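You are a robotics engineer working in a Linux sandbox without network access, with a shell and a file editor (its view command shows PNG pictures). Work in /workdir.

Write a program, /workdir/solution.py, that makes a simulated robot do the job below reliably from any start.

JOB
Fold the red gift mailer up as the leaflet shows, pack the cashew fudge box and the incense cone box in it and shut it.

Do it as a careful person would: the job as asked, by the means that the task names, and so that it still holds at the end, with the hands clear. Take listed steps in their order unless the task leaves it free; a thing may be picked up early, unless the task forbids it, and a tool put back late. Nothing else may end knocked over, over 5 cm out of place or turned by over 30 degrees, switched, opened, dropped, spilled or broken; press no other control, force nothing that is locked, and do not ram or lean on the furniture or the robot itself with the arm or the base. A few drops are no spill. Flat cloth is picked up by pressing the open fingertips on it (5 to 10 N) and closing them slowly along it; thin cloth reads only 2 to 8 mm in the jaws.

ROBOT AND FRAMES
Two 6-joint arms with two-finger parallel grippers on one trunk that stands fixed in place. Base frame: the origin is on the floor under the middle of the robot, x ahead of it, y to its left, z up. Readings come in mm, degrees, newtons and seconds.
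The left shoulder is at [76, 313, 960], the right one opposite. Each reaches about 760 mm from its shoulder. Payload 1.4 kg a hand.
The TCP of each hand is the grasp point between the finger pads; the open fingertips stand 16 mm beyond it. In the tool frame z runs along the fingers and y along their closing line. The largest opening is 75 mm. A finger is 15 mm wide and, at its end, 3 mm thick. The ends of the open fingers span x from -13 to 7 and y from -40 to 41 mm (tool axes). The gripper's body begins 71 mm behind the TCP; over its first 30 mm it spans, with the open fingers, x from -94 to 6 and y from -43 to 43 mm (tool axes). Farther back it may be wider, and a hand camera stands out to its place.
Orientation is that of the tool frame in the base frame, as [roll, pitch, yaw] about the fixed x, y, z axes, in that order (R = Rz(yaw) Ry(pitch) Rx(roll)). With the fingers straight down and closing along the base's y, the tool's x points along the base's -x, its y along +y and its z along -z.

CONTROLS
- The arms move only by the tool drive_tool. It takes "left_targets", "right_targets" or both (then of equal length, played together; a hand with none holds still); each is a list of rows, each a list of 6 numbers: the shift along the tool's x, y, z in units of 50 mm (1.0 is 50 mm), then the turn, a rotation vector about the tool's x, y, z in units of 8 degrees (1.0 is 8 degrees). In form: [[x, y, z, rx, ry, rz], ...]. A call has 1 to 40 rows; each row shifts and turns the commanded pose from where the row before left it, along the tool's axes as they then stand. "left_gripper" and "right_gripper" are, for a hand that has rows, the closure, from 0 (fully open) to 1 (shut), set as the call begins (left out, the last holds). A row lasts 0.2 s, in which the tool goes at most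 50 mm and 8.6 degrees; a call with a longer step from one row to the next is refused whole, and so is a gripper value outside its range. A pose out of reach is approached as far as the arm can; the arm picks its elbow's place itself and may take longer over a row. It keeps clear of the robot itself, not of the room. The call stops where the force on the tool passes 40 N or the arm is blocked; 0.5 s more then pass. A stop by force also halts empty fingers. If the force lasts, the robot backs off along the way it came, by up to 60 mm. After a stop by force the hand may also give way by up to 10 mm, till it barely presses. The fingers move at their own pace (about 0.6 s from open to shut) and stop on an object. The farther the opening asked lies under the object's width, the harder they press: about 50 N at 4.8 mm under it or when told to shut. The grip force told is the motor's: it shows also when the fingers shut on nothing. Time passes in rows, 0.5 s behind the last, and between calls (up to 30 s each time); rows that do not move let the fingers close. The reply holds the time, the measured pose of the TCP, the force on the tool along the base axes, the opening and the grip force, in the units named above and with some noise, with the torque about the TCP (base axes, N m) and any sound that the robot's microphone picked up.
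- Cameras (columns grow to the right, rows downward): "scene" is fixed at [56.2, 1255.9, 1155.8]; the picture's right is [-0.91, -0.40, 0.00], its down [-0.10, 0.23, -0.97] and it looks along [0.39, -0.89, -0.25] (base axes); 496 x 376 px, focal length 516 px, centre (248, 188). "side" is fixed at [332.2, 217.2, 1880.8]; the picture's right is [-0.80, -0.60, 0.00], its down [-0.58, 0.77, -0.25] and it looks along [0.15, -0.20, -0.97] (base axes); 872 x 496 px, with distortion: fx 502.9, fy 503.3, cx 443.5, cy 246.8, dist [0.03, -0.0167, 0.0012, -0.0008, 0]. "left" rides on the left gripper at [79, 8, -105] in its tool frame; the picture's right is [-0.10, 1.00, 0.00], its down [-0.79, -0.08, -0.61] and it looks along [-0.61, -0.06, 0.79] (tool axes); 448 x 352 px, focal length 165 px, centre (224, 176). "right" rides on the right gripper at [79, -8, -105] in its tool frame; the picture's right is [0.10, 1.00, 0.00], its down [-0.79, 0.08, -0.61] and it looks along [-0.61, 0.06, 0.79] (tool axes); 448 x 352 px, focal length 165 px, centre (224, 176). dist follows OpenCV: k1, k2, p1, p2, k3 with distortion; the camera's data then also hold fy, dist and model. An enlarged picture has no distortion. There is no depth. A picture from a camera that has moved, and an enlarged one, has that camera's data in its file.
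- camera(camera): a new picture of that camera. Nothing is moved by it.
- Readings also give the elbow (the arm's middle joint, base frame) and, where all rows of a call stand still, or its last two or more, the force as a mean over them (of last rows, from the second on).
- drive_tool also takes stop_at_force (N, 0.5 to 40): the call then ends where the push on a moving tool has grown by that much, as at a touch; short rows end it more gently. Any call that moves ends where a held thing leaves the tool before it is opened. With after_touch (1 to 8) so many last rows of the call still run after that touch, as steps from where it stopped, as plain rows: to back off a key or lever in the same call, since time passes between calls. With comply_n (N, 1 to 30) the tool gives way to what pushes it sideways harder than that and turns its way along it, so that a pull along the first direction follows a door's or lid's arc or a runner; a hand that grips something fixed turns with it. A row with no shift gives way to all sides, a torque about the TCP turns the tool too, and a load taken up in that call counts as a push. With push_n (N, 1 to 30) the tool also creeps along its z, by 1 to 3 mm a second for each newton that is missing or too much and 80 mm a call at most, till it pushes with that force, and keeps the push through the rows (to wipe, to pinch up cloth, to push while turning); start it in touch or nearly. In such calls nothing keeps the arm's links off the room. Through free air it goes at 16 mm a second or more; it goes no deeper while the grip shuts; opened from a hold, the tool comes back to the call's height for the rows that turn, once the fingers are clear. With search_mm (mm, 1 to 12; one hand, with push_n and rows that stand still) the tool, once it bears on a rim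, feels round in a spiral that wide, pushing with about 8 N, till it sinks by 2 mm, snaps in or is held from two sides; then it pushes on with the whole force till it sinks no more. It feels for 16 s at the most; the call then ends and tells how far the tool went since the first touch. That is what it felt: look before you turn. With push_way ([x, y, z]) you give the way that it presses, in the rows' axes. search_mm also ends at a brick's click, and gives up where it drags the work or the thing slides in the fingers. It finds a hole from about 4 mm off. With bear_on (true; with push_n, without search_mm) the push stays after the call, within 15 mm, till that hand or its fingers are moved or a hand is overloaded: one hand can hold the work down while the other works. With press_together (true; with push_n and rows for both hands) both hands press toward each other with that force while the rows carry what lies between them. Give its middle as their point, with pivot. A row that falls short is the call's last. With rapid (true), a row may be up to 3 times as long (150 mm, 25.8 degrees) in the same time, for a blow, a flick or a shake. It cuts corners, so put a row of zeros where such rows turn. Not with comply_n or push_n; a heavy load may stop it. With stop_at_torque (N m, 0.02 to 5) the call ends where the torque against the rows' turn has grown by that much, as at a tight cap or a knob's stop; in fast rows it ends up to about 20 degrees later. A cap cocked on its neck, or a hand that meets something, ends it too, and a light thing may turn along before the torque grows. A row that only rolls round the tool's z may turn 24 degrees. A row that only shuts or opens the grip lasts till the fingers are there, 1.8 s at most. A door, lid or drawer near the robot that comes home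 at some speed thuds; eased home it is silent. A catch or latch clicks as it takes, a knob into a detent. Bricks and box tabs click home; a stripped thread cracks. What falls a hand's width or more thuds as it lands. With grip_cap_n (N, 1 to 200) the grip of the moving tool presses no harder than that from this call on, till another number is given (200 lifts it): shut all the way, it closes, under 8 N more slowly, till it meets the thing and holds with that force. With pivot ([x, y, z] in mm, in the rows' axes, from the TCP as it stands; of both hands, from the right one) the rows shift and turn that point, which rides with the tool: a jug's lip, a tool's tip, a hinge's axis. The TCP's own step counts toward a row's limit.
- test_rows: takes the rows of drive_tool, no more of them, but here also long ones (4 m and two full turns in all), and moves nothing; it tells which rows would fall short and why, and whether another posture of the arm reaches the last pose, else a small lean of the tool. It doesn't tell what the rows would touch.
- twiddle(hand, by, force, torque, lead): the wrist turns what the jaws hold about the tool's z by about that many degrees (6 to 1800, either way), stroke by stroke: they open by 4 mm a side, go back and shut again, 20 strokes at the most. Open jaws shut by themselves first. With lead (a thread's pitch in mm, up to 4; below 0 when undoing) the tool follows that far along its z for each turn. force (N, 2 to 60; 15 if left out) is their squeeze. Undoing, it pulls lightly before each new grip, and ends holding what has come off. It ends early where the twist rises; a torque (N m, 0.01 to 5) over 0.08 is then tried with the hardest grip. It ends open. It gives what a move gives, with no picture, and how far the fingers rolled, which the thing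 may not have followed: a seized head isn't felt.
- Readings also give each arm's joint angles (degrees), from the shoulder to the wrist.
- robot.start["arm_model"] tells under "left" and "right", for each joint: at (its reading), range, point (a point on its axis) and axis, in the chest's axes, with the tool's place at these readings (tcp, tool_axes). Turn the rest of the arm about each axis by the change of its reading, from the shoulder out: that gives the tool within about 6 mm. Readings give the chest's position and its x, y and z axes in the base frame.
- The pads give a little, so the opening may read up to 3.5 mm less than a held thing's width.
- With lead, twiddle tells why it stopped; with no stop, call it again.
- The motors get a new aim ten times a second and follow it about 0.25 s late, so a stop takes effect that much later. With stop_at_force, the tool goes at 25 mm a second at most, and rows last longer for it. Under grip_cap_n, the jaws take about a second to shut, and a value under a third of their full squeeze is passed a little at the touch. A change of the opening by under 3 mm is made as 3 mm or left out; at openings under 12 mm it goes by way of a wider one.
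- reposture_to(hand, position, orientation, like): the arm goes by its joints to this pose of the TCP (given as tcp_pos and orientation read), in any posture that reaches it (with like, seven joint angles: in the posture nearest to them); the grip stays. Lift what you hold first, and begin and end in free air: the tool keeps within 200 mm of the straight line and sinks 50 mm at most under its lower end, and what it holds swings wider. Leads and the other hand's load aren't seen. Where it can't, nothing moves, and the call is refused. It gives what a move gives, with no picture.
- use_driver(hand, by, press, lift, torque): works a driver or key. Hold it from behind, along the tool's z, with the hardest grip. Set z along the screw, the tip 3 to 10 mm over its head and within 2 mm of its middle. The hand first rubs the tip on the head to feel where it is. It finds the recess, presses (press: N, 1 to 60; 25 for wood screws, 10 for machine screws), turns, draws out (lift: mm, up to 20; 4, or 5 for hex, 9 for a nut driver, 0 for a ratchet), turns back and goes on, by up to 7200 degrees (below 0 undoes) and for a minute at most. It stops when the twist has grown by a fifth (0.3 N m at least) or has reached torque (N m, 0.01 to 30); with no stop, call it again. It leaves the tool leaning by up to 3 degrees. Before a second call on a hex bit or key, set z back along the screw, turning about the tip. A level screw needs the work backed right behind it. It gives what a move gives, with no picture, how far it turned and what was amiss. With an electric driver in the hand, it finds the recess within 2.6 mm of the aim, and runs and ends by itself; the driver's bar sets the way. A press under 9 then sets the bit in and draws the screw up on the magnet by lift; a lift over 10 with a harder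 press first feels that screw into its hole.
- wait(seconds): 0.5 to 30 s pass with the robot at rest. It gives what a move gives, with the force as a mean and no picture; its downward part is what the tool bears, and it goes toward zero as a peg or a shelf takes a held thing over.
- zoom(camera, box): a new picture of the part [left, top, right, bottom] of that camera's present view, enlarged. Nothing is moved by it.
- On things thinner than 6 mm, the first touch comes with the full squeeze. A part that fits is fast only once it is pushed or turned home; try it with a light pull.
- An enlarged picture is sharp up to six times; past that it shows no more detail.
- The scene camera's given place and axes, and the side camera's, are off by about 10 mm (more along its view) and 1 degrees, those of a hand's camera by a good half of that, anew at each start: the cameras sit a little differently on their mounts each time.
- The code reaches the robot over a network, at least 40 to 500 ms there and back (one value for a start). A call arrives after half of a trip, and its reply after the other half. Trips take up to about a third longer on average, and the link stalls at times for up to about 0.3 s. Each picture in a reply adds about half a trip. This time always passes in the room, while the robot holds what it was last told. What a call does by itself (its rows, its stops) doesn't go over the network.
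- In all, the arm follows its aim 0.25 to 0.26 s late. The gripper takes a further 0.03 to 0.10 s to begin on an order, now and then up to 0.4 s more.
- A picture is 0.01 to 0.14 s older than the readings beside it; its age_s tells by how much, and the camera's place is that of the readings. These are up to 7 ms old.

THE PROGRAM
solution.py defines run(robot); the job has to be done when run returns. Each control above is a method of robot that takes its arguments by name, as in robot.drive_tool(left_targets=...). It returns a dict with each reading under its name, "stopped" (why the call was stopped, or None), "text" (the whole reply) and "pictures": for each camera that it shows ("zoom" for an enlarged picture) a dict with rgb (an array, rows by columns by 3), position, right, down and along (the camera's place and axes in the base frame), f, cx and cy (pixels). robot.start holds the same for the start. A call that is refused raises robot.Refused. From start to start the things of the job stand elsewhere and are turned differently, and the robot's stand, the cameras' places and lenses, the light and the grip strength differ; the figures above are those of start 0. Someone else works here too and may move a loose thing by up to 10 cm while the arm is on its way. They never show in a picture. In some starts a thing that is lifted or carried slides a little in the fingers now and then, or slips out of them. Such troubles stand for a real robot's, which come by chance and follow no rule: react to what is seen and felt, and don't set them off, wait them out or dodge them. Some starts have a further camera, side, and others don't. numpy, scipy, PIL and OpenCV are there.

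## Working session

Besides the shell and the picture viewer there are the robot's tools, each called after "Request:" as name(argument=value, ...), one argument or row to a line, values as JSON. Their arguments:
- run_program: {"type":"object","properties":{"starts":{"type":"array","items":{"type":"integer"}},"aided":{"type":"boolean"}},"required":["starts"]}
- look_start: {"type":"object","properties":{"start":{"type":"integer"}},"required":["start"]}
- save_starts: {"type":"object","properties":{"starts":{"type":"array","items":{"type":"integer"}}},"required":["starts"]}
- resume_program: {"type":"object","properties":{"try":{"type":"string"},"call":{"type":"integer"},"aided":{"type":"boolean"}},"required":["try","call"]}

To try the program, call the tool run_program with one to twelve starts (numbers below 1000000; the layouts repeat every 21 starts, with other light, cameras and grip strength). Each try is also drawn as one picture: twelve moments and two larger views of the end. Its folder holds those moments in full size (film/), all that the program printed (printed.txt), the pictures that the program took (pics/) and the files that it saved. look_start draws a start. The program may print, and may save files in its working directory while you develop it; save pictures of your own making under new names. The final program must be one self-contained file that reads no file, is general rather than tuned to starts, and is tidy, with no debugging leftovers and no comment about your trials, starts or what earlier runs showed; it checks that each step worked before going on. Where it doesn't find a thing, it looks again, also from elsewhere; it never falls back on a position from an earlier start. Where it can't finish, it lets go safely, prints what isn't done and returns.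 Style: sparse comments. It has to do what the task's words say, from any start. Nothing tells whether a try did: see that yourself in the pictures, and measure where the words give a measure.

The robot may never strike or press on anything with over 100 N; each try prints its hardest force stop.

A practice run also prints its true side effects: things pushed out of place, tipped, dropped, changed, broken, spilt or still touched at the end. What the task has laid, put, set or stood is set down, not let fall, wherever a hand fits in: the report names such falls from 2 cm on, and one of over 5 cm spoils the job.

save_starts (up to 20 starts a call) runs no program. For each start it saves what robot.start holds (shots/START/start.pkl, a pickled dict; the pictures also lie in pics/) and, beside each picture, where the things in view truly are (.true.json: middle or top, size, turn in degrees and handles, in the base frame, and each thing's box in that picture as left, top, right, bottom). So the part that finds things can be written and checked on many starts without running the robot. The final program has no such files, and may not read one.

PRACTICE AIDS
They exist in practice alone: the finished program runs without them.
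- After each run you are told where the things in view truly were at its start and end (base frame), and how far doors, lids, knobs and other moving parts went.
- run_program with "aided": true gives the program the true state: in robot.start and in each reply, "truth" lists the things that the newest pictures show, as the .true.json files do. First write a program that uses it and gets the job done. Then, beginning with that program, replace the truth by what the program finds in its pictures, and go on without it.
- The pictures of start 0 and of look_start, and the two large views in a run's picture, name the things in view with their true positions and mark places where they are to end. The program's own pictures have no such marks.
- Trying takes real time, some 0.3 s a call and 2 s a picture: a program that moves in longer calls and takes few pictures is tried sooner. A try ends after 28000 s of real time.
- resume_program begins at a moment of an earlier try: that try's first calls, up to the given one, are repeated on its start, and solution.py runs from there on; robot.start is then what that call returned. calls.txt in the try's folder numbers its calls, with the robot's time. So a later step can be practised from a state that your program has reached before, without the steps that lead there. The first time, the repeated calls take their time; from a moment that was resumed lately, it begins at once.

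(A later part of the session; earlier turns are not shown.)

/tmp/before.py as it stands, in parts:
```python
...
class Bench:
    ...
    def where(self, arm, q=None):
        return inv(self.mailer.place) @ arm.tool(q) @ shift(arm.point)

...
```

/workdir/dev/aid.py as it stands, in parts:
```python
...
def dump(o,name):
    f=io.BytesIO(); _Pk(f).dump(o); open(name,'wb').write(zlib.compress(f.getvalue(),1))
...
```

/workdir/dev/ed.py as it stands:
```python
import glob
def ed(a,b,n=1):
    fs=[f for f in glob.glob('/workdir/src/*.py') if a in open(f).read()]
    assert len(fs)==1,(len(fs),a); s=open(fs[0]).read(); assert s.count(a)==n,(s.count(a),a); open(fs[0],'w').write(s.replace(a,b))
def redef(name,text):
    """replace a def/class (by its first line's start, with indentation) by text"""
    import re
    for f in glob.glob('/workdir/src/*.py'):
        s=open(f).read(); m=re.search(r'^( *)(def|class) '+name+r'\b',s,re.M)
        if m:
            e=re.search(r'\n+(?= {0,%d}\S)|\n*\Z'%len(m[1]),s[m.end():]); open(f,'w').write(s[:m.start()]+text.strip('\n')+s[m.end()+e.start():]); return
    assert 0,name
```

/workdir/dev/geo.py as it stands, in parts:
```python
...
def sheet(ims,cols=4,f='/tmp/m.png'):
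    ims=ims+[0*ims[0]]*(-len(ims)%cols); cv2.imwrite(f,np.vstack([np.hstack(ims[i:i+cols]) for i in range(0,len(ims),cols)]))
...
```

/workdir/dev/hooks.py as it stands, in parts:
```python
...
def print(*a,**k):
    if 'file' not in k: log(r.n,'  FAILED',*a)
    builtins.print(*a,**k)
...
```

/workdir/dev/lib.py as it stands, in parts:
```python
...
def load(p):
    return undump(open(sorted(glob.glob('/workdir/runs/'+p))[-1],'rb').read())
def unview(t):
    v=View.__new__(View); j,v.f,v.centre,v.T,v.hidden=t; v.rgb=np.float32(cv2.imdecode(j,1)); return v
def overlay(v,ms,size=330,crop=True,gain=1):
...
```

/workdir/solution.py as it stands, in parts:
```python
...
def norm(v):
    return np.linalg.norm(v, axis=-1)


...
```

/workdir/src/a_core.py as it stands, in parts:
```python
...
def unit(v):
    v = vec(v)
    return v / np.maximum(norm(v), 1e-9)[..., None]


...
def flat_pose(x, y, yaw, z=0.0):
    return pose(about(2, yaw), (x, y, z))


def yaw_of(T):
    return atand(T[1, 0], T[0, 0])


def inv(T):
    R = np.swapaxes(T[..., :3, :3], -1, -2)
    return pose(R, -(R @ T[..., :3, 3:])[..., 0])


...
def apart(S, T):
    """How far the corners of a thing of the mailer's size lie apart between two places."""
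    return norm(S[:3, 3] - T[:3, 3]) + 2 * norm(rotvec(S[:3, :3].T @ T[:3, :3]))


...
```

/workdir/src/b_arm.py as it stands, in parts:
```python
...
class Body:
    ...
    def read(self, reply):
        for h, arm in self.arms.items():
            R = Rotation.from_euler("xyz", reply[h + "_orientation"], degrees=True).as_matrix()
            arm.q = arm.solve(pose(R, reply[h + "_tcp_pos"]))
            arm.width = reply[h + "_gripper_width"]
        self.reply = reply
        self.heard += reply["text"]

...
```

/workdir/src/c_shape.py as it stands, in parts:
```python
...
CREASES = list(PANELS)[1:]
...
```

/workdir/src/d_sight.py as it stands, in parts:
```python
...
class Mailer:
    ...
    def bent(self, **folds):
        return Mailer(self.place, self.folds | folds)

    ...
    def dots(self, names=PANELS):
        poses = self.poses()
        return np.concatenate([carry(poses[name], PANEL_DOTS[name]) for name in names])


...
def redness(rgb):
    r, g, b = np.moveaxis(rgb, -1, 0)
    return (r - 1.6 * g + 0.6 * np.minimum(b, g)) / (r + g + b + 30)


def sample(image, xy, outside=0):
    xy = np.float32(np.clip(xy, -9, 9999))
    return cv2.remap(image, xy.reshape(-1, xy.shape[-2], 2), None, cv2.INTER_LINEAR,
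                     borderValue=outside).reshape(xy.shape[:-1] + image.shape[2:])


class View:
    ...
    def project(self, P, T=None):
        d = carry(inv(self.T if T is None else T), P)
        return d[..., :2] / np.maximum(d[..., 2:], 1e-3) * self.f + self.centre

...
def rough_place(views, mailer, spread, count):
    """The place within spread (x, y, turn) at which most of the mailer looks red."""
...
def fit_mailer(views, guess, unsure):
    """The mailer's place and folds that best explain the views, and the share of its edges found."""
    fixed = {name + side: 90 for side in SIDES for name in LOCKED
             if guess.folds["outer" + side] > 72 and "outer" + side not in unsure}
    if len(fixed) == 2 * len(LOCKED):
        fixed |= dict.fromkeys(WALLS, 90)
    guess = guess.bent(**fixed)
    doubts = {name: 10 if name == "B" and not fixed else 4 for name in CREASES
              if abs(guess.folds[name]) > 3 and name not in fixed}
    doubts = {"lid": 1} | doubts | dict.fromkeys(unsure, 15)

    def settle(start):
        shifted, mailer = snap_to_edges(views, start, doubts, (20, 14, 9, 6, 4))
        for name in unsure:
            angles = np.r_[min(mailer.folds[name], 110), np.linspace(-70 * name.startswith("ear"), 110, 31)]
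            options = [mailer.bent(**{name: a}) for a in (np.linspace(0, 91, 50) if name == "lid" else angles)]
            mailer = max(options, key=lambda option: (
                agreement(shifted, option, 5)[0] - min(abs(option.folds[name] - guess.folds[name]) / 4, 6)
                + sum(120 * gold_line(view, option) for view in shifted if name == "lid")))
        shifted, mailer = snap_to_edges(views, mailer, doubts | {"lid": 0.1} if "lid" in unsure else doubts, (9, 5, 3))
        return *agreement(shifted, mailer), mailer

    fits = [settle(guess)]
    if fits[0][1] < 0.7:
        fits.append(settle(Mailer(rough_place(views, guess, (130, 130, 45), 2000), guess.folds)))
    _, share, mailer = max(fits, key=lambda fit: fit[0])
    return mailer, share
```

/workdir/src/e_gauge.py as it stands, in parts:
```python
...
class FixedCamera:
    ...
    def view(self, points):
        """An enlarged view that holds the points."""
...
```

Request:
run_program(
  starts=[849],
  aided=true,
)

```text
start 849: the program ran to its end; ended at 1071 s after 612 calls; force stops 0; side effects: gift box front is still touched; picture: runs/101_start849/film.png
truly, at the start (base frame, mm): red gift mailer middle [415.0, 355.0, 741.0], turned -148.0 degrees; cashew fudge box middle [334.0, -117.0, 753.0], turned -99.0 degrees; red gift mailer inside top [417.0, 351.0, 743.0], turned -148.0 degrees; incense cone box middle [427.0, -128.0, 752.0], turned -94.0 degrees; red gift mailer right outer wall middle [300.0, 284.0, 741.0], turned to 0.0 degrees (shut 90.0, open 0.0); red gift mailer right wall top middle [270.0, 266.0, 741.0], turned to 0.0 degrees (shut 90.0, open 0.0); red gift mailer right back ear middle [355.0, 210.0, 741.0], turned to 0.0 degrees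 (shut 90.0, open 0.0); red gift mailer right inner wall middle [241.0, 248.0, 741.0], turned to 0.0 degrees (shut 90.0, open 0.0); red gift mailer right front ear middle [258.0, 366.0, 741.0], turned to -0.0 degrees (shut 90.0, open 0.0); red gift mailer back wall middle [464.0, 275.0, 741.0], turned to -0.0 degrees (shut 90.0, open 0.0); red gift mailer front wall middle [366.0, 434.0, 741.0], turned to 0.0 degrees (shut 90.0, open 0.0); gold gift tray middle [379.0, -122.0, 746.0], turned -97.0 degrees; red gift mailer right lid wing middle [414.0, 136.0, 741.0], turned to 0.0 degrees (shut 90.0, open 0.0); red gift mailer lid middle [512.0, 198.0, 741.0], turned to 0.0 degrees (shut 90.0, open 0.0); red gift mailer left outer wall middle [530.0, 426.0, 741.0], turned to 0.0 degrees (shut 90.0, open 0.0); red gift mailer left back ear middle [572.0, 344.0, 741.0], turned to 0.0 degrees (shut 90.0, open 0.0)
truly, at the end (base frame, mm): red gift mailer middle [420.0, 190.0, 742.0], turned -81.0 degrees; cashew fudge box middle [451.0, 183.0, 752.0], turned -82.0 degrees; red gift mailer inside top [424.0, 190.0, 743.0], turned -81.0 degrees; incense cone box middle [393.0, 172.0, 751.0], turned -79.0 degrees; red gift mailer left lid wing middle [458.0, 313.0, 865.0], turned to 1.5 degrees (shut 90.0, open 0.0); red gift mailer front wall middle [360.0, 180.0, 773.0], turned to 90.4 degrees (shut 90.0, open 0.0); red gift mailer right front ear middle [403.0, 86.0, 772.0], turned to 89.5 degrees (shut 90.0, open 0.0); red gift mailer right inner wall middle [435.0, 95.0, 774.0], turned to 90.0 degrees (shut 90.0, open 0.0); red gift mailer right wall top middle [436.0, 91.0, 805.0], turned to 89.3 degrees (shut 90.0, open 0.0); red gift mailer right outer wall middle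 [437.0, 88.0, 773.0], turned to 89.6 degrees (shut 90.0, open 0.0); red gift mailer right back ear middle [469.0, 96.0, 771.0], turned to 89.6 degrees (shut 90.0, open 0.0); red gift mailer left wall top middle [404.0, 289.0, 805.0], turned to 89.3 degrees (shut 90.0, open 0.0); red gift mailer back wall middle [480.0, 200.0, 773.0], turned to 91.0 degrees (shut 90.0, open 0.0); red gift mailer left back ear middle [437.0, 294.0, 771.0], turned to 89.6 degrees (shut 90.0, open 0.0); red gift mailer lid middle [477.0, 199.0, 864.0], turned to 1.5 degrees (shut 90.0, open 0.0); red gift mailer left outer wall middle [404.0, 292.0, 773.0], turned to 89.6 degrees (shut 90.0, open 0.0)
truly, parts that move: red gift mailer right outer wall turns from 90 (shut) to 0 (open) degrees: 0 at the start, 0 to 90.4 on the way, 89.6 at the end; red gift mailer right wall top turns from 90 (shut) to 0 (open) degrees: 0 at the start, 0 to 98.3 on the way, 89.3 at the end; red gift mailer right back ear turns from 90 (shut) to 0 (open) degrees: 0 at the start, -59.2 to 155.2 on the way, 89.6 at the end; red gift mailer right inner wall turns from 90 (shut) to 0 (open) degrees: 0 at the start, 0 to 110.3 on the way, 90 at the end; red gift mailer right front ear turns from 90 (shut) to 0 (open) degrees: -0 at the start, -37.7 to 164.9 on the way, 89.5 at the end; red gift mailer back wall turns from 90 (shut) to 0 (open) degrees: -0 at the start, -0 to 154.8 on the way, 91 at the end; red gift mailer front wall turns from 90 (shut) to 0 (open) degrees: 0 at the start, 0 to 151.8 on the way, 90.4 at the end; red gift mailer right lid wing turns from 90 (shut) to 0 (open) degrees: 0 at the start, 0 to 0 on the way, 0 at the end
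fold the left wing: the mailer does not look as expected
```

```bash
cd /workdir && sed -n '/^== 4/,$p' runs/101_start849/log.txt | grep -v "  read" | cut -c1-130
```

```text
== 4 stand the back wall up call 160 455s clock 336.1
166  look 440,181,-9 d3 q94
186  look 436,174,-8 d10 q92 B=92 earBL=-30 earBR=-30
== 5 stand the front wall up call 186 530s clock 388.2
192  look 435,174,-8 d2 q89
217  look 441,190,-9 d19 q89 F=89 earFL=-20 earFR=-20
== 6 fold the back right ear in call 217 601s clock 443.3
223  look 438,189,-9 d3 q85
230  look 383,247,-94 d7 q83
248  look 383,249,-94 d1 q84 F=89 B=79 earBR=81
== 7 fold the front right ear in call 248 706s clock 488.1
265  look 384,249,-94 d2 q86 F=89 B=79 earFR=88
== 8 fold the back left ear in call 265 793s clock 517.7
274  look 380,247,-94 d5 q88
294  look 380,248,-94 d1 q88 F=90 B=81 earBL=88
== 9 fold the front left ear in call 294 897s clock 566.2
310  look 381,248,-94 d1 q87 F=90 B=81 earFL=90
== 10 fold the right wall up call 310 960s clock 590.0
319  look 380,248,-94 d1 q93
326  look 378,250,-94 d3 q92
335  look 377,249,-94 d3 q86 F=89 B=81 outerR=41
== 11 lock the right wall call 335 1050s clock 635.8
342  look 402,201,-92 d3 q85
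  !! 357 ['heard: click, click']
371  look 403,203,-91 d3 q73 F=90 B=88 outerR=90 topR=90 innerR=90 VIS earFR:81/90 earBR:81/90
== 12 fold the left wall up call 371 1217s clock 698.2
380  look 402,201,-91 d2 q71
387  look 402,203,-91 d2 q68
396  look 397,199,-91 d6 q60 F=91 B=88 outerL=39
== 13 lock the left wall call 396 1312s clock 742.2
  !! 413 ['heard: click, click']
428  look 397,201,-91 d2 q74 F=91 B=92 outerL=90 topL=90 innerL=90 VIS topL:99/90
== 14 pack the cashew fudge box call 428 1480s clock 797.5
434  box c err -2,1,0
436  box c err -3,0,0
449  look 397,202,-91 d1 q52 VIS lid:-31/-1
459  box c err 0,2,-2 in 9,20,0 z12 t0
== 15 pack the incense cone box call 459 1550s clock 855.2
461  box i err -1,1,-1
467  look 397,202,-91 d0 q60 VIS lid:-38/-1
474  look 391,142,-121 d5 q62 VIS lid:-32/-1
479  box i err -5,15,1
481  box i err -4,1,0
495  look 402,143,-116 d21 q66 VIS lid:-33/-1
500  look 403,142,-116 d2 q67 VIS lid:-33/-1
508  box i err -6,7,-2 in 16,-36,-0 z11 t0
== 16 fold the left wing call 508 1653s clock 930.5
514  look 395,144,-118 d13 q67 VIS lid:-32/-1
521  look 415,191,-81 d7 q57 VIS lid:-41/-1
556  look 416,192,-81 d2 q51 wingL=2 VIS lid:-36/1 wingL:26/2
556   BACKOFF
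569  look 415,192,-81 d1 q57 wingL=1 VIS lid:-38/1 wingL:23/1
574  look 413,192,-81 d2 q56 VIS lid:-47/1
612  look 414,192,-81 d2 q50 wingL=2 VIS lid:-45/2 wingL:34/2
612   FAILED fold the left wing: the mailer does not look as expected
GAVE UP 16
END 16 612 2075s
```

```bash
cd /workdir && cat > /tmp/h4.py <<'EOF'
exec(open('/workdir/dev/lib.py').read())
ims=[]
for f in sorted(glob.glob('/workdir/runs/101_start849/fit_*.bin')):
    n=int(f[-8:-4])
    if not 180<n<470: continue
    d=load(f[14:]); V=[unview(t) for t in d['views']]
    for v,F in zip(V,d['force']+[14,14]): v.doubt=1.2+F/5
    m,q=fit_mailer(V,d['guess'],list(d['args'][0]))
    print(n,'%.2f'%q,*['%s %.0f>%.0f'%(k,d['guess'].folds[k],m.folds[k]) for k in ('B','lid','tuck')])
    if n in (342,371): ims+=[overlay(v,[m,m]) for v in V]
sheet(ims,4)
EOF
python3 /tmp/h4.py
```

```text
186 0.93 B 93>91 lid 1>1 tuck 0>0
192 0.89 B 91>91 lid 1>1 tuck 0>0
217 0.89 B 91>89 lid 2>1 tuck 0>0
223 0.86 B 89>89 lid 1>2 tuck 0>0
230 0.83 B 89>88 lid 2>1 tuck 0>0
248 0.84 B 88>79 lid 1>0 tuck 0>0
265 0.87 B 79>79 lid 0>-0 tuck 0>0
274 0.89 B 79>80 lid 0>-1 tuck 0>0
294 0.88 B 80>82 lid -1>-1 tuck 0>0
310 0.87 B 82>82 lid -1>-1 tuck 0>0
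319 0.93 B 82>81 lid -1>0 tuck 0>0
326 0.92 B 81>81 lid 0>-0 tuck 0>0
335 0.86 B 81>81 lid -0>-0 tuck 0>0
342 0.86 B 81>81 lid -0>-1 tuck 0>0
371 0.74 B 81>85 lid -1>-3 tuck 0>0
380 0.72 B 85>85 lid -3>-3 tuck 0>0
387 0.68 B 85>88 lid -3>-7 tuck 0>0
396 0.60 B 88>92 lid -7>-12 tuck 0>0
428 0.74 B 92>101 lid -12>-25 tuck 0>0
449 0.52 B 101>90 lid -25>-31 tuck 0>0
467 0.60 B 90>90 lid -31>-39 tuck 0>0
```

View /tmp/m.png

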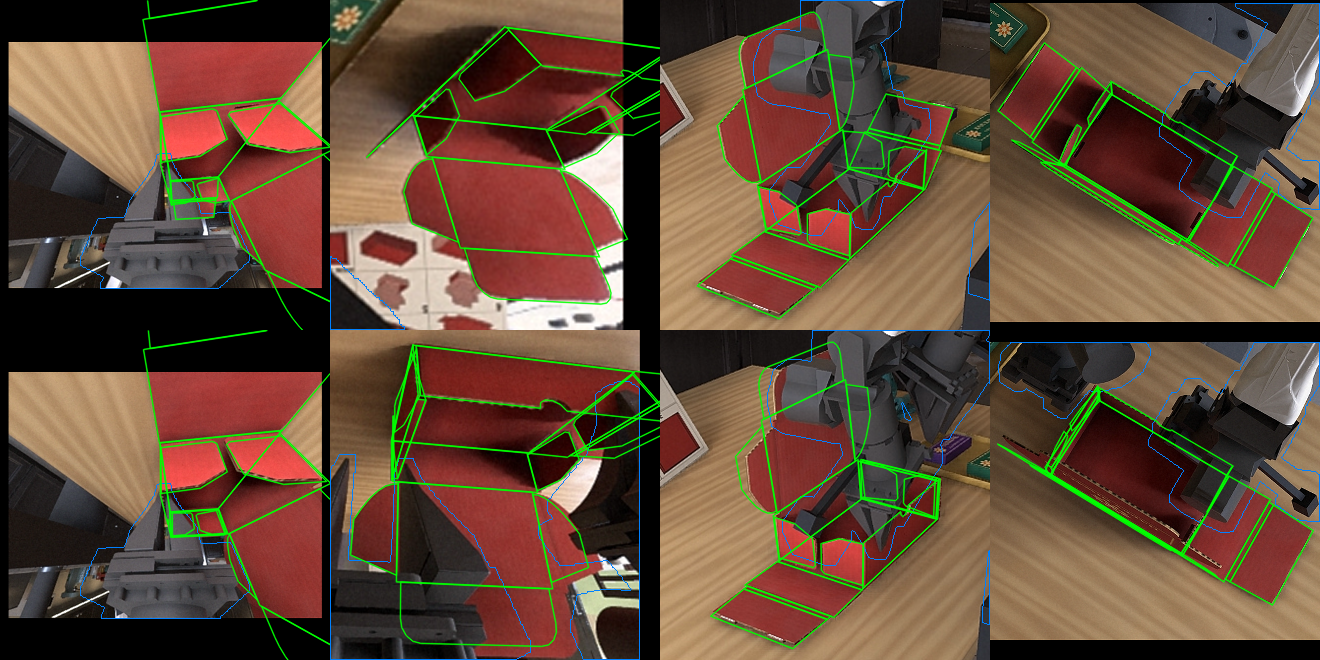

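```bash
cd /workdir && cat > dev/t_seq.py <<'EOF'
# t_seq.py GLOB OUT [mode] : replay the looks of each run in sequence, carrying B and lid on
import sys,os,pickle
os.environ['OMP_NUM_THREADS']=os.environ['OPENBLAS_NUM_THREADS']='1'
exec(open('/workdir/dev/lib.py').read()); cv2.setNumThreads(1); mode=' '.join(sys.argv[3:])
def one(run):
    out=[]; m=None
    for f in sorted(glob.glob(run+'/fit_*.bin')):
        d=load(f[14:])
        if d['step']<4: continue
        V=[unview(t) for t in d['views']]; g=d['guess']; un=list(d['args'][0]); t=d['true']
        for v,F in zip(V,d['force']+[14,14]): v.doubt=1.2+F/5
        if 'side' in mode: V=V[:3]
        if m and d['step']>4: g.folds.update({k:m.folds[k] for k in CREASES if k not in un})
        t0=time.process_time(); m,q=fit_mailer(V,g,un)
        out.append((f[14:],d['step'],un,m.place,m.folds,q,t and (t.place,{k:v for k,v in t.folds.items() if k in d['seen']}),time.process_time()-t0))
    return out
if __name__=='__main__':
    from multiprocessing import Pool
    runs=sorted(r for p in sys.argv[1].split(',') for r in glob.glob('/workdir/runs/'+p)); S=sum(Pool(2).map(one,runs,1),[]); pickle.dump(S,open(sys.argv[2],'wb'))
    err=lambda names:np.quantile([abs(o[4][k]-o[6][1][k]) for o in S if o[6] for k in names(o) if k in o[6][1]],(.5,.9,.98,1))
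    print(len(S),'t %.2f'%np.mean([o[7] for o in S]),'q',np.quantile([100*o[5] for o in S],(0,.01,.05,.5)),'off',np.quantile([apart(o[3],o[6][0]) for o in S if o[6]],(.5,.9,1)),'fold',err(lambda o:o[2][:1]),'B',err(lambda o:'B'),'lid',err(lambda o:['lid']),'all',err(lambda o:CREASES))
    for o in S:
        bad=[f'{k}={o[4][k]:.0f}/{v:.0f}' for k,v in (o[6][1].items() if o[6] else ()) if abs(o[4][k]-v)>(3.5 if k in('F','B','lid') else 12)]
        if bad or o[5]<.72: print(o[0][:3],o[0][9:-13],o[0][-7:-4],'s',o[1],'%.2f'%o[5],'B%.0f lid%.0f'%(o[4]['B'],o[4]['lid']),*bad)
EOF
python3 - <<'EOF'
exec(open('/workdir/dev/ed.py').read())
ed('''    guess = guess.bent(**fixed)
''','''    guess = guess.bent(**fixed)
    if guess.folds["tuck"] < 15:  # the lid's crease is still unbroken
        guess.folds["lid"] = np.clip(guess.folds["lid"], -2, 2)
''')
ed('''    fits = [settle(guess)]
    if fits[0][1] < 0.7:
''','''    sways = (0, -7, 7) if guess.folds["B"] > 60 and "B" not in fixed else (0,)
    fits = [settle(guess.bent(B=guess.folds["B"] + sway)) for sway in sways]
    if all(share < 0.7 for _, share, _ in fits):
''')
EOF
time python3 dev/t_seq.py '095_*,096_*,098_*,101_*' /tmp/s1.pk
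```

```text
920 t 0.75 q [69.4 75.6 80.8 88.1] off [2.7 4.9 8.1] fold [0.5 2.4 3.1 5.4] B [0.6 1.5 2.2 3.1] lid [0.9 1.9 2.8 3.5] all [ 0.5  1.5  4.5 37. ]
095 508 385 s 13 0.87 B90 lid-3 topL=114/91 innerL=71/89
095 511 396 s 13 0.86 B90 lid-3 earBL=77/90 topL=110/91 innerL=76/89
095 513 417 s 13 0.79 B89 lid-2 topL=117/90 innerL=68/89
095 515 379 s 13 0.86 B91 lid-3 topL=103/89
095 516 392 s 13 0.86 B89 lid-2 topL=117/91 innerL=69/89
095 517 138 s 4 0.92 B23 lid2 F=13/16
095 517 400 s 13 0.92 B91 lid-4 topL=127/90 innerL=58/89
095 523 360 s 11 0.89 B88 lid-0 topR=115/90
098 754 210 s 5 0.81 B87 lid-2 earFR=-16/-33
098 754 216 s 6 0.78 B86 lid-2 earFR=-14/-33
098 754 223 s 6 0.75 B86 lid-4 earFR=-14/-33
098 754 241 s 6 0.76 B84 lid-4 earFR=-16/-33
101 849 556 s 16 0.69 B90 lid-1
real	5m59.852s
user	11m36.452s
sys	0m0.657s
```

```bash
cd /workdir && time python3 dev/t_seq.py '095_*,096_*,098_*,101_*' /tmp/s2.pk side
```

```text
920 t 0.60 q [67.8 76.1 80.8 89.3] off [3.  5.2 8.7] fold [0.7 3.  7.1 9.1] B [0.6 1.2 1.8 2.6] lid [0.6 1.6 2.2 3.1] all [ 0.5  1.8  5.4 23.1]
095 508 385 s 13 0.90 B90 lid-3 topL=114/91 innerL=72/89
095 513 417 s 13 0.81 B90 lid-2 topL=112/90 innerL=74/89
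095 515 379 s 13 0.91 B91 lid-3 topL=101/89
095 516 392 s 13 0.90 B88 lid1 topL=109/91
095 517 138 s 4 0.88 B23 lid1 F=11/16
095 517 400 s 13 0.93 B90 lid-2 topL=105/90
095 523 360 s 11 0.91 B88 lid-0 earFR=77/90 topR=110/90
098 754 210 s 5 0.89 B87 lid-1 earFR=-20/-33
098 754 337 s 11 0.68 B86 lid-3
101 849 428 s 13 0.90 B90 lid-1 topL=103/90
real	4m43.519s
user	9m19.314s
sys	0m0.465s
```

```bash
cd /workdir && python3 dev/t_fit.py '095_start51*' move side | awk '{ if ($0 ~ /time/) print; else { split($3,a,"q"); if (a[2]<0.72) print } }'; python3 dev/t_fit.py '095_*' fail side | grep -v "s13\|s11" | cut -c1-110 | tail -32
```

```text
095511/396 s13 q0.27 [ 4. 25.] 18.3 F=87/91 topL=116/91 innerL=78/89
095511/417 s14 q0.07 [  31. -104.] 2.7 
095511/474 s16 q0.31 [56. -3.] -0.1 
095513/303 s9 q0.34 [ 9. 22.] 9.1 F=95/90 earFL=68/87
095515/261 s9 q0.39 [11. 22.] 9.1 F=83/90 B=88/84 earFL=-12/87
095515/477 s15 q0.32 [47. -1.] -0.1 
095517/219 s6 q0.11 [-81. -11.] 12.9 B=98/81 earBR=17/84
095518/142 s5 q0.15 [-13. -69.] 19.6 B=101/96
306 time 0.61 off [3.1 5.3] q [34.5 82.6 90.6]
095505/623 s19 q0.92 [-1. -2.] 0.5 tuck=76/89
095508/177 s5 q0.93 [ 2. -1.] -0.2 earFR=26/-27
095508/608 s19 q0.89 [1. 2.] 1.0 tuck=78/89
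095511/179 s5 q0.89 [-2.  1.] -0.1 earFR=25/-28
095511/616 s19 q0.96 [-1.  0.] -0.4 tuck=77/88
095512/613 s19 q0.91 [-1. -1.] 1.3 tuck=79/88
095513/211 s5 q0.87 [1. 2.] 0.5 earFR=25/-19
095513/636 s19 q0.95 [-1.  2.] 0.1 tuck=64/89
095515/167 s5 q0.89 [ 0. -1.] 0.1 earFR=25/-28
095515/631 s19 q0.93 [-1.  1.] 0.3 tuck=76/89
095516/176 s5 q0.91 [-0. -2.] -0.3 earFR=28/-22
095516/616 s19 q0.90 [-0. -0.] -0.2 tuck=77/89
095517/188 s5 q0.92 [-1. -3.] -0.5 earFR=25/-30
095517/236 s7 q0.87 [-1.  2.] -0.4 earFR=103/87
095517/282 s9 q0.82 [-0.  1.] -0.4 earFL=41/89
095517/619 s19 q0.94 [-1.  0.] -0.6 tuck=77/89
095518/284 s10 q0.82 [-2.  3.] -0.5 earFR=80/86
095518/565 s18 q0.86 [ 5. -1.] -0.0 wingR=92/99
095518/596 s19 q0.93 [1. 2.] -0.4 tuck=77/89
095521/176 s5 q0.83 [-0.  0.] 0.6 earFR=25/-17
095521/223 s7 q0.84 [-2.  1.] -0.2 earBL=-32/-38
095521/613 s19 q0.95 [-0.  0.] -0.2 tuck=75/89
095522/157 s4 q0.87 [ 0. -0.] -0.2 earBL=14/-36
095522/581 s19 q0.91 [-1.  1.] 0.2 tuck=77/89
095523/159 s4 q0.86 [-1.  2.] -0.5 earBL=9/-39
095523/190 s5 q0.80 [1. 2.] -0.5 earFR=26/-16
095523/636 s19 q0.89 [-2.  3.] -0.4 tuck=76/89
193 time 0.88 off [2.9 4.7] q [76.5 81.5 87.8]
```

```bash
cd /workdir && python3 - <<'EOF'
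exec(open('/workdir/dev/ed.py').read())
ed('''    if all(share < 0.7 for _, share, _ in fits):
        fits.append(settle(Mailer(rough_place(views, guess, (130, 130, 45), 2000), guess.folds)))
''','''    for count in (2000, 6000, 18000):
        if all(share < 0.7 for _, share, _ in fits):
            fits.append(settle(Mailer(rough_place(views, guess, (130, 130, 45), count), guess.folds)))
''')
EOF
python3 dev/t_fit.py '095_start51*' move side | awk '{ if ($0 ~ /time/) print; else { split($3,a,"q"); if (a[2]<0.72) print } }'
```

```text
095511/396 s13 q0.28 [ 6. 26.] 18.1 topL=113/91 innerL=83/89
095511/417 s14 q0.07 [  31. -104.] 2.7 
095511/474 s16 q0.31 [56. -3.] -0.1 
095513/303 s9 q0.35 [ 8. 19.] 7.8 F=96/90 earFL=70/87
095515/477 s15 q0.32 [47. -1.] -0.1 
095517/219 s6 q0.11 [-81. -11.] 12.9 B=98/81 earBR=17/84
095518/142 s5 q0.15 [-13. -69.] 19.6 B=101/96
306 time 0.57 off [3.1 5.3] q [38.7 82.6 90.6]
```

```bash
cd /workdir && cat > /tmp/h5.py <<'EOF'
exec(open('/workdir/dev/lib.py').read())
ims=[]
for r,n in ((511,396),(511,417),(511,474),(513,303),(515,477),(517,219),(518,142)):
    f=f'095_start{r}/fit_{n:04d}.bin'; d=load(f); V=[unview(t) for t in d['views']][:3]
    for v,F in zip(V,d['force']+[14,14]): v.doubt=1.2+F/5
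    g=d['guess']; t=d['true']; rng=np.random.default_rng(n); g0=Mailer(t.place,g.folds)
    g.place=g.place@flat_pose(*unit(rng.normal(size=2))*rng.uniform(20,100),rng.uniform(-25,25))
    p=rough_place(V,g,(130,130,45),2000); D=inv(t.place)@p
    reds = [np.float32(np.where(redness(view.rgb) > 0.15, 1, -2) * (view.hidden == 0)) for view in V]
    sc=lambda m:[int(sample(red,v.project(m.dots()[::10])).sum()) for v,red in zip(V,reds)]
    print(r,n,D[:2,3].round(),round(yaw_of(D)),sc(Mailer(p,g.folds)),sc(g0))
    if n in (417,219): ims+=[overlay(v,[g0,Mailer(p,g.folds)],220) for v in V]
sheet(ims,6)
EOF
python3 /tmp/h5.py
```

```text
511 396 [33. 49.] 24 [467, 311, 372] [446, 384, 368]
511 417 [30. 46.] -40 [278, 242, 370] [329, 2, 407]
511 474 [-28.  48.] -81 [269, 296, 438] [262, 396, 389]
513 303 [11. 33.] 10 [302, 302, 141] [155, 297, 175]
515 477 [13. 40.] -28 [88, 289, 267] [193, 71, 335]
517 219 [19. 63.] 17 [459, 311, 219] [254, 311, 194]
518 142 [  9. 125.] 54 [444, 359, 115] [312, 277, 257]
```

View /tmp/m.png

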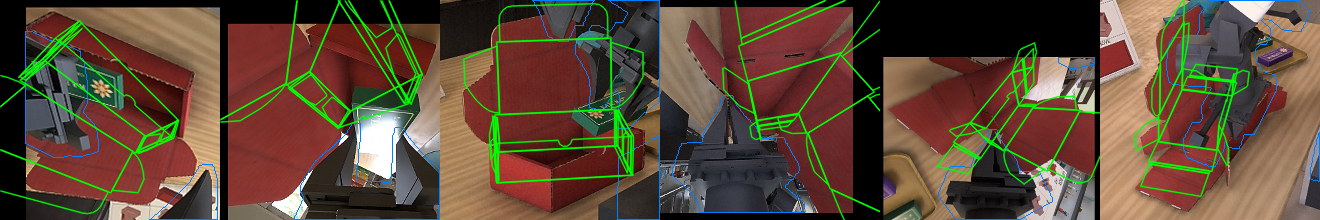

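```bash
cd /workdir && python3 - <<'EOF'
exec(open('/workdir/dev/ed.py').read())
ed('''    for count in (2000, 6000, 18000):
        if all(share < 0.7 for _, share, _ in fits):
            fits.append(settle(Mailer(rough_place(views, guess, (130, 130, 45), count), guess.folds)))
''','''    farthest = sorted(views, key=lambda view: -norm((view.T - guess.place)[:3, 3]))
    while farthest and all(share < 0.7 for _, share, _ in fits):
        fits.append(settle(Mailer(rough_place(farthest, guess, (130, 130, 45), 2000), guess.folds)))
        farthest.pop()
''')
EOF
python3 dev/t_fit.py '095_*' move side | awk '{ if ($0 ~ /time/) print; else { split($3,a,"q"); if (a[2]<0.72) print } }'; cat src/*.py > solution.py; awk 'length>120' solution.py; python3 dev/dry.py 9 2>&1 | tail -4 | cut -c1-200
```

```text
095511/396 s13 q0.28 [ 7. 26.] 18.5 outerL=78/90 topL=108/91
095511/417 s14 q0.07 [  31. -104.] 2.7 
095511/474 s16 q0.31 [56. -3.] -0.1 
095515/477 s15 q0.32 [47. -1.] -0.1 
095521/359 s12 q0.08 [ 48. -78.] 18.9 F=88/91 B=101/88 outerL=59/40
095521/438 s15 q0.23 [-8. 39.] 88.4 
095521/472 s16 q0.12 [-23. 172.] -98.4 
531 time 0.59 off [3.1 5.3] q [74.9 82.1 90.1]
9 5 stand the front wall up [433. 188.] arms=(9,plate,f2,lift_off)
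9 11 lock the right wall [400. 202.] card=(-10,rf3,wingR,press_top)
9 13 lock the left wall [400. 202.] card=(-12,lj5,tuck,press_top)
```

Request:
run_program(
  starts=[946,948,951,953,954,955,957,958,961,962,963,964],
)

```text
start 946: the program ran to its end; ended at 1304 s after 634 calls; force stops 0; side effects: none; picture: runs/102_start946/film.png
truly, at the start (base frame, mm): red gift mailer middle [571.0, 233.0, 741.0], turned 50.0 degrees; cashew fudge box middle [582.0, -180.0, 753.0], turned -15.0 degrees; red gift mailer inside top [568.0, 235.0, 743.0], turned 50.0 degrees; incense cone box middle [602.0, -89.0, 752.0], turned -10.0 degrees; red gift mailer tuck flap middle [361.0, 406.0, 741.0], turned to -0.0 degrees (shut 90.0, open 0.0); red gift mailer right lid wing middle [502.0, 440.0, 741.0], turned to 0.0 degrees (shut 90.0, open 0.0); red gift mailer lid middle [429.0, 350.0, 741.0], turned to 0.0 degrees (shut 90.0, open 0.0); red gift mailer left lid wing middle [355.0, 262.0, 741.0], turned to 0.0 degrees (shut 90.0, open 0.0); red gift mailer right back ear middle [582.0, 390.0, 741.0], turned to 0.0 degrees (shut 90.0, open 0.0); red gift mailer back wall middle [499.0, 292.0, 741.0], turned to -0.0 degrees (shut 90.0, open 0.0); red gift mailer left back ear middle [419.0, 193.0, 741.0], turned to 0.0 degrees (shut 90.0, open 0.0)
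truly, at the end (base frame, mm): red gift mailer middle [442.0, 199.0, 741.0], turned -9.0 degrees; cashew fudge box middle [455.0, 229.0, 752.0], turned 172.0 degrees; red gift mailer inside top [443.0, 202.0, 743.0], turned -9.0 degrees; incense cone box middle [452.0, 169.0, 751.0], turned 172.0 degrees; red gift mailer left wall top middle [343.0, 215.0, 805.0], turned to 89.7 degrees (shut 90.0, open 0.0); red gift mailer left back ear middle [349.0, 248.0, 771.0], turned to 89.6 degrees (shut 90.0, open 0.0); red gift mailer left lid wing middle [354.0, 213.0, 779.0], turned to 95.7 degrees (shut 90.0, open 0.0); red gift mailer left outer wall middle [340.0, 215.0, 773.0], turned to 89.6 degrees (shut 90.0, open 0.0); red gift mailer left inner wall middle [347.0, 214.0, 774.0], turned to 89.7 degrees (shut 90.0, open 0.0); red gift mailer left front ear middle [338.0, 181.0, 772.0], turned to 89.5 degrees (shut 90.0, open 0.0); red gift mailer lid middle [442.0, 199.0, 802.0], turned to 91.1 degrees (shut 90.0, open 0.0); red gift mailer back wall middle [452.0, 259.0, 773.0], turned to 91.1 degrees (shut 90.0, open 0.0); red gift mailer tuck flap middle [433.0, 140.0, 772.0], turned to 88.5 degrees (shut 90.0, open 0.0); red gift mailer front wall middle [432.0, 137.0, 773.0], turned to 89.2 degrees (shut 90.0, open 0.0); red gift mailer right wall top middle [541.0, 182.0, 805.0], turned to 89.6 degrees (shut 90.0, open 0.0); red gift mailer right lid wing middle [530.0, 185.0, 779.0], turned to 98.7 degrees (shut 90.0, open 0.0)
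truly, parts that move: red gift mailer tuck flap turns from 90 (shut) to 0 (open) degrees: -0 at the start, -0.2 to 115.5 on the way, 88.5 at the end; red gift mailer right lid wing turns from 90 (shut) to 0 (open) degrees: 0 at the start, 0 to 172 on the way, 98.7 at the end; red gift mailer lid turns from 90 (shut) to 0 (open) degrees: 0 at the start, -7 to 91.1 on the way, 91.1 at the end; red gift mailer left lid wing turns from 90 (shut) to 0 (open) degrees: 0 at the start, -0.4 to 172 on the way, 95.7 at the end; red gift mailer right back ear turns from 90 (shut) to 0 (open) degrees: 0 at the start, -57 to 155.4 on the way, 89.5 at the end; red gift mailer back wall turns from 90 (shut) to 0 (open) degrees: -0 at the start, -0 to 155.9 on the way, 91.1 at the end; red gift mailer left back ear turns from 90 (shut) to 0 (open) degrees: 0 at the start, -57 to 152.9 on the way, 89.6 at the end; red gift mailer left outer wall turns from 90 (shut) to 0 (open) degrees: 0 at the start, -0.3 to 90.4 on the way, 89.6 at the end

start 948: the program ran to its end; ended at 1194 s after 650 calls; force stops 0; side effects: none; picture: runs/102_start948/film.png
truly, at the start (base frame, mm): red gift mailer middle [487.0, 167.0, 741.0], turned -61.0 degrees; cashew fudge box middle [421.0, -309.0, 753.0], turned -107.0 degrees; red gift mailer inside top [490.0, 169.0, 743.0], turned -61.0 degrees; incense cone box middle [510.0, -334.0, 752.0], turned -102.0 degrees; red gift mailer left inner wall middle [388.0, 346.0, 741.0], turned to 0.0 degrees (shut 90.0, open 0.0); red gift mailer left wall top middle [405.0, 316.0, 741.0], turned to 0.0 degrees (shut 90.0, open 0.0); red gift mailer right front ear middle [467.0, 11.0, 741.0], turned to -0.0 degrees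 (shut 90.0, open 0.0); red gift mailer left outer wall middle [422.0, 285.0, 741.0], turned to 0.0 degrees (shut 90.0, open 0.0); red gift mailer left back ear middle [506.0, 322.0, 741.0], turned to 0.0 degrees (shut 90.0, open 0.0); gold gift tray middle [464.0, -321.0, 746.0], turned -105.0 degrees; red gift mailer front wall middle [405.0, 122.0, 741.0], turned to 0.0 degrees (shut 90.0, open 0.0); red gift mailer left front ear middle [345.0, 234.0, 741.0], turned to -0.0 degrees (shut 90.0, open 0.0); red gift mailer right wall top middle [568.0, 18.0, 741.0], turned to 0.0 degrees (shut 90.0, open 0.0); red gift mailer right outer wall middle [551.0, 48.0, 741.0], turned to 0.0 degrees (shut 90.0, open 0.0); red gift mailer right inner wall middle [585.0, -12.0, 741.0], turned to 0.0 degrees (shut 90.0, open 0.0); red gift mailer left lid wing middle [594.0, 357.0, 741.0], turned to 0.0 degrees (shut 90.0, open 0.0)
truly, at the end (base frame, mm): red gift mailer middle [425.0, 199.0, 741.0], turned -10.0 degrees; cashew fudge box middle [435.0, 229.0, 752.0], turned -7.0 degrees; red gift mailer inside top [426.0, 203.0, 743.0], turned -10.0 degrees; incense cone box middle [426.0, 170.0, 751.0], turned 171.0 degrees; red gift mailer left wall top middle [327.0, 216.0, 805.0], turned to 89.9 degrees (shut 90.0, open 0.0); red gift mailer left back ear middle [332.0, 249.0, 771.0], turned to 89.6 degrees (shut 90.0, open 0.0); red gift mailer left lid wing middle [337.0, 214.0, 779.0], turned to 95.2 degrees (shut 90.0, open 0.0); red gift mailer left outer wall middle [323.0, 216.0, 773.0], turned to 89.6 degrees (shut 90.0, open 0.0); red gift mailer left inner wall middle [330.0, 215.0, 774.0], turned to 89.5 degrees (shut 90.0, open 0.0); red gift mailer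 left front ear middle [321.0, 182.0, 772.0], turned to 89.5 degrees (shut 90.0, open 0.0); red gift mailer lid middle [425.0, 199.0, 802.0], turned to 91.0 degrees (shut 90.0, open 0.0); red gift mailer back wall middle [436.0, 259.0, 773.0], turned to 91.2 degrees (shut 90.0, open 0.0); red gift mailer tuck flap middle [416.0, 141.0, 772.0], turned to 88.6 degrees (shut 90.0, open 0.0); red gift mailer front wall middle [415.0, 138.0, 773.0], turned to 89.2 degrees (shut 90.0, open 0.0); gold gift tray middle [464.0, -321.0, 746.0], turned -105.0 degrees; red gift mailer right wall top middle [524.0, 183.0, 805.0], turned to 89.2 degrees (shut 90.0, open 0.0)
truly, parts that move: red gift mailer left inner wall turns from 90 (shut) to 0 (open) degrees: 0 at the start, 0 to 109.6 on the way, 89.5 at the end; red gift mailer left wall top turns from 90 (shut) to 0 (open) degrees: 0 at the start, 0 to 99.8 on the way, 89.9 at the end; red gift mailer right front ear turns from 90 (shut) to 0 (open) degrees: -0 at the start, -43.5 to 165.4 on the way, 89.5 at the end; red gift mailer left outer wall turns from 90 (shut) to 0 (open) degrees: 0 at the start, 0 to 90.4 on the way, 89.6 at the end; red gift mailer left back ear turns from 90 (shut) to 0 (open) degrees: 0 at the start, -68.4 to 156.3 on the way, 89.6 at the end; red gift mailer front wall turns from 90 (shut) to 0 (open) degrees: 0 at the start, 0 to 153.6 on the way, 89.2 at the end; red gift mailer left front ear turns from 90 (shut) to 0 (open) degrees: -0 at the start, -43.5 to 167.8 on the way, 89.5 at the end; red gift mailer right wall top turns from 90 (shut) to 0 (open) degrees: 0 at the start, 0 to 98.7 on the way, 89.2 at the end

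start 951: the program ran to its end; ended at 1221 s after 633 calls; force stops 0; side effects: none; picture: runs/102_start951/film.png
truly, at the start (base frame, mm): red gift mailer middle [387.0, 230.0, 741.0], turned -92.0 degrees; cashew fudge box middle [463.0, -158.0, 753.0], turned 135.0 degrees; red gift mailer inside top [391.0, 230.0, 743.0], turned -92.0 degrees; incense cone box middle [400.0, -227.0, 752.0], turned 140.0 degrees; red gift mailer right front ear middle [292.0, 106.0, 741.0], turned to -0.0 degrees (shut 90.0, open 0.0); red gift mailer front wall middle [295.0, 233.0, 741.0], turned to 0.0 degrees (shut 90.0, open 0.0); red gift mailer right outer wall middle [383.0, 95.0, 741.0], turned to 0.0 degrees (shut 90.0, open 0.0); red gift mailer right wall top middle [382.0, 60.0, 741.0], turned to 0.0 degrees (shut 90.0, open 0.0); red gift mailer right inner wall middle [381.0, 26.0, 741.0], turned to 0.0 degrees (shut 90.0, open 0.0); red gift mailer right back ear middle [475.0, 100.0, 741.0], turned to 0.0 degrees (shut 90.0, open 0.0); red gift mailer back wall middle [480.0, 227.0, 741.0], turned to -0.0 degrees (shut 90.0, open 0.0); red gift mailer left front ear middle [300.0, 360.0, 741.0], turned to -0.0 degrees (shut 90.0, open 0.0); red gift mailer left outer wall middle [391.0, 365.0, 741.0], turned to 0.0 degrees (shut 90.0, open 0.0); red gift mailer left wall top middle [393.0, 400.0, 741.0], turned to 0.0 degrees (shut 90.0, open 0.0); red gift mailer left back ear middle [483.0, 355.0, 741.0], turned to 0.0 degrees (shut 90.0, open 0.0); red gift mailer right lid wing middle [569.0, 109.0, 741.0], turned to 0.0 degrees (shut 90.0, open 0.0)
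truly, at the end (base frame, mm): red gift mailer middle [437.0, 199.0, 741.0], turned -10.0 degrees; cashew fudge box middle [447.0, 229.0, 752.0], turned -9.0 degrees; red gift mailer inside top [438.0, 203.0, 743.0], turned -10.0 degrees; incense cone box middle [444.0, 171.0, 751.0], turned -7.0 degrees; red gift mailer left wall top middle [338.0, 216.0, 805.0], turned to 89.3 degrees (shut 90.0, open 0.0); red gift mailer left back ear middle [344.0, 249.0, 771.0], turned to 89.6 degrees (shut 90.0, open 0.0); red gift mailer left lid wing middle [348.0, 215.0, 779.0], turned to 94.6 degrees (shut 90.0, open 0.0); red gift mailer left outer wall middle [335.0, 217.0, 773.0], turned to 89.6 degrees (shut 90.0, open 0.0); red gift mailer left inner wall middle [342.0, 215.0, 774.0], turned to 90.0 degrees (shut 90.0, open 0.0); red gift mailer left front ear middle [332.0, 182.0, 772.0], turned to 89.5 degrees (shut 90.0, open 0.0); red gift mailer lid middle [437.0, 200.0, 802.0], turned to 91.0 degrees (shut 90.0, open 0.0); red gift mailer back wall middle [447.0, 259.0, 773.0], turned to 91.2 degrees (shut 90.0, open 0.0); red gift mailer tuck flap middle [427.0, 141.0, 772.0], turned to 88.6 degrees (shut 90.0, open 0.0); red gift mailer front wall middle [427.0, 138.0, 773.0], turned to 89.2 degrees (shut 90.0, open 0.0); gold gift tray middle [433.0, -191.0, 746.0], turned 137.0 degrees; red gift mailer right wall top middle [536.0, 183.0, 805.0], turned to 89.3 degrees (shut 90.0, open 0.0)
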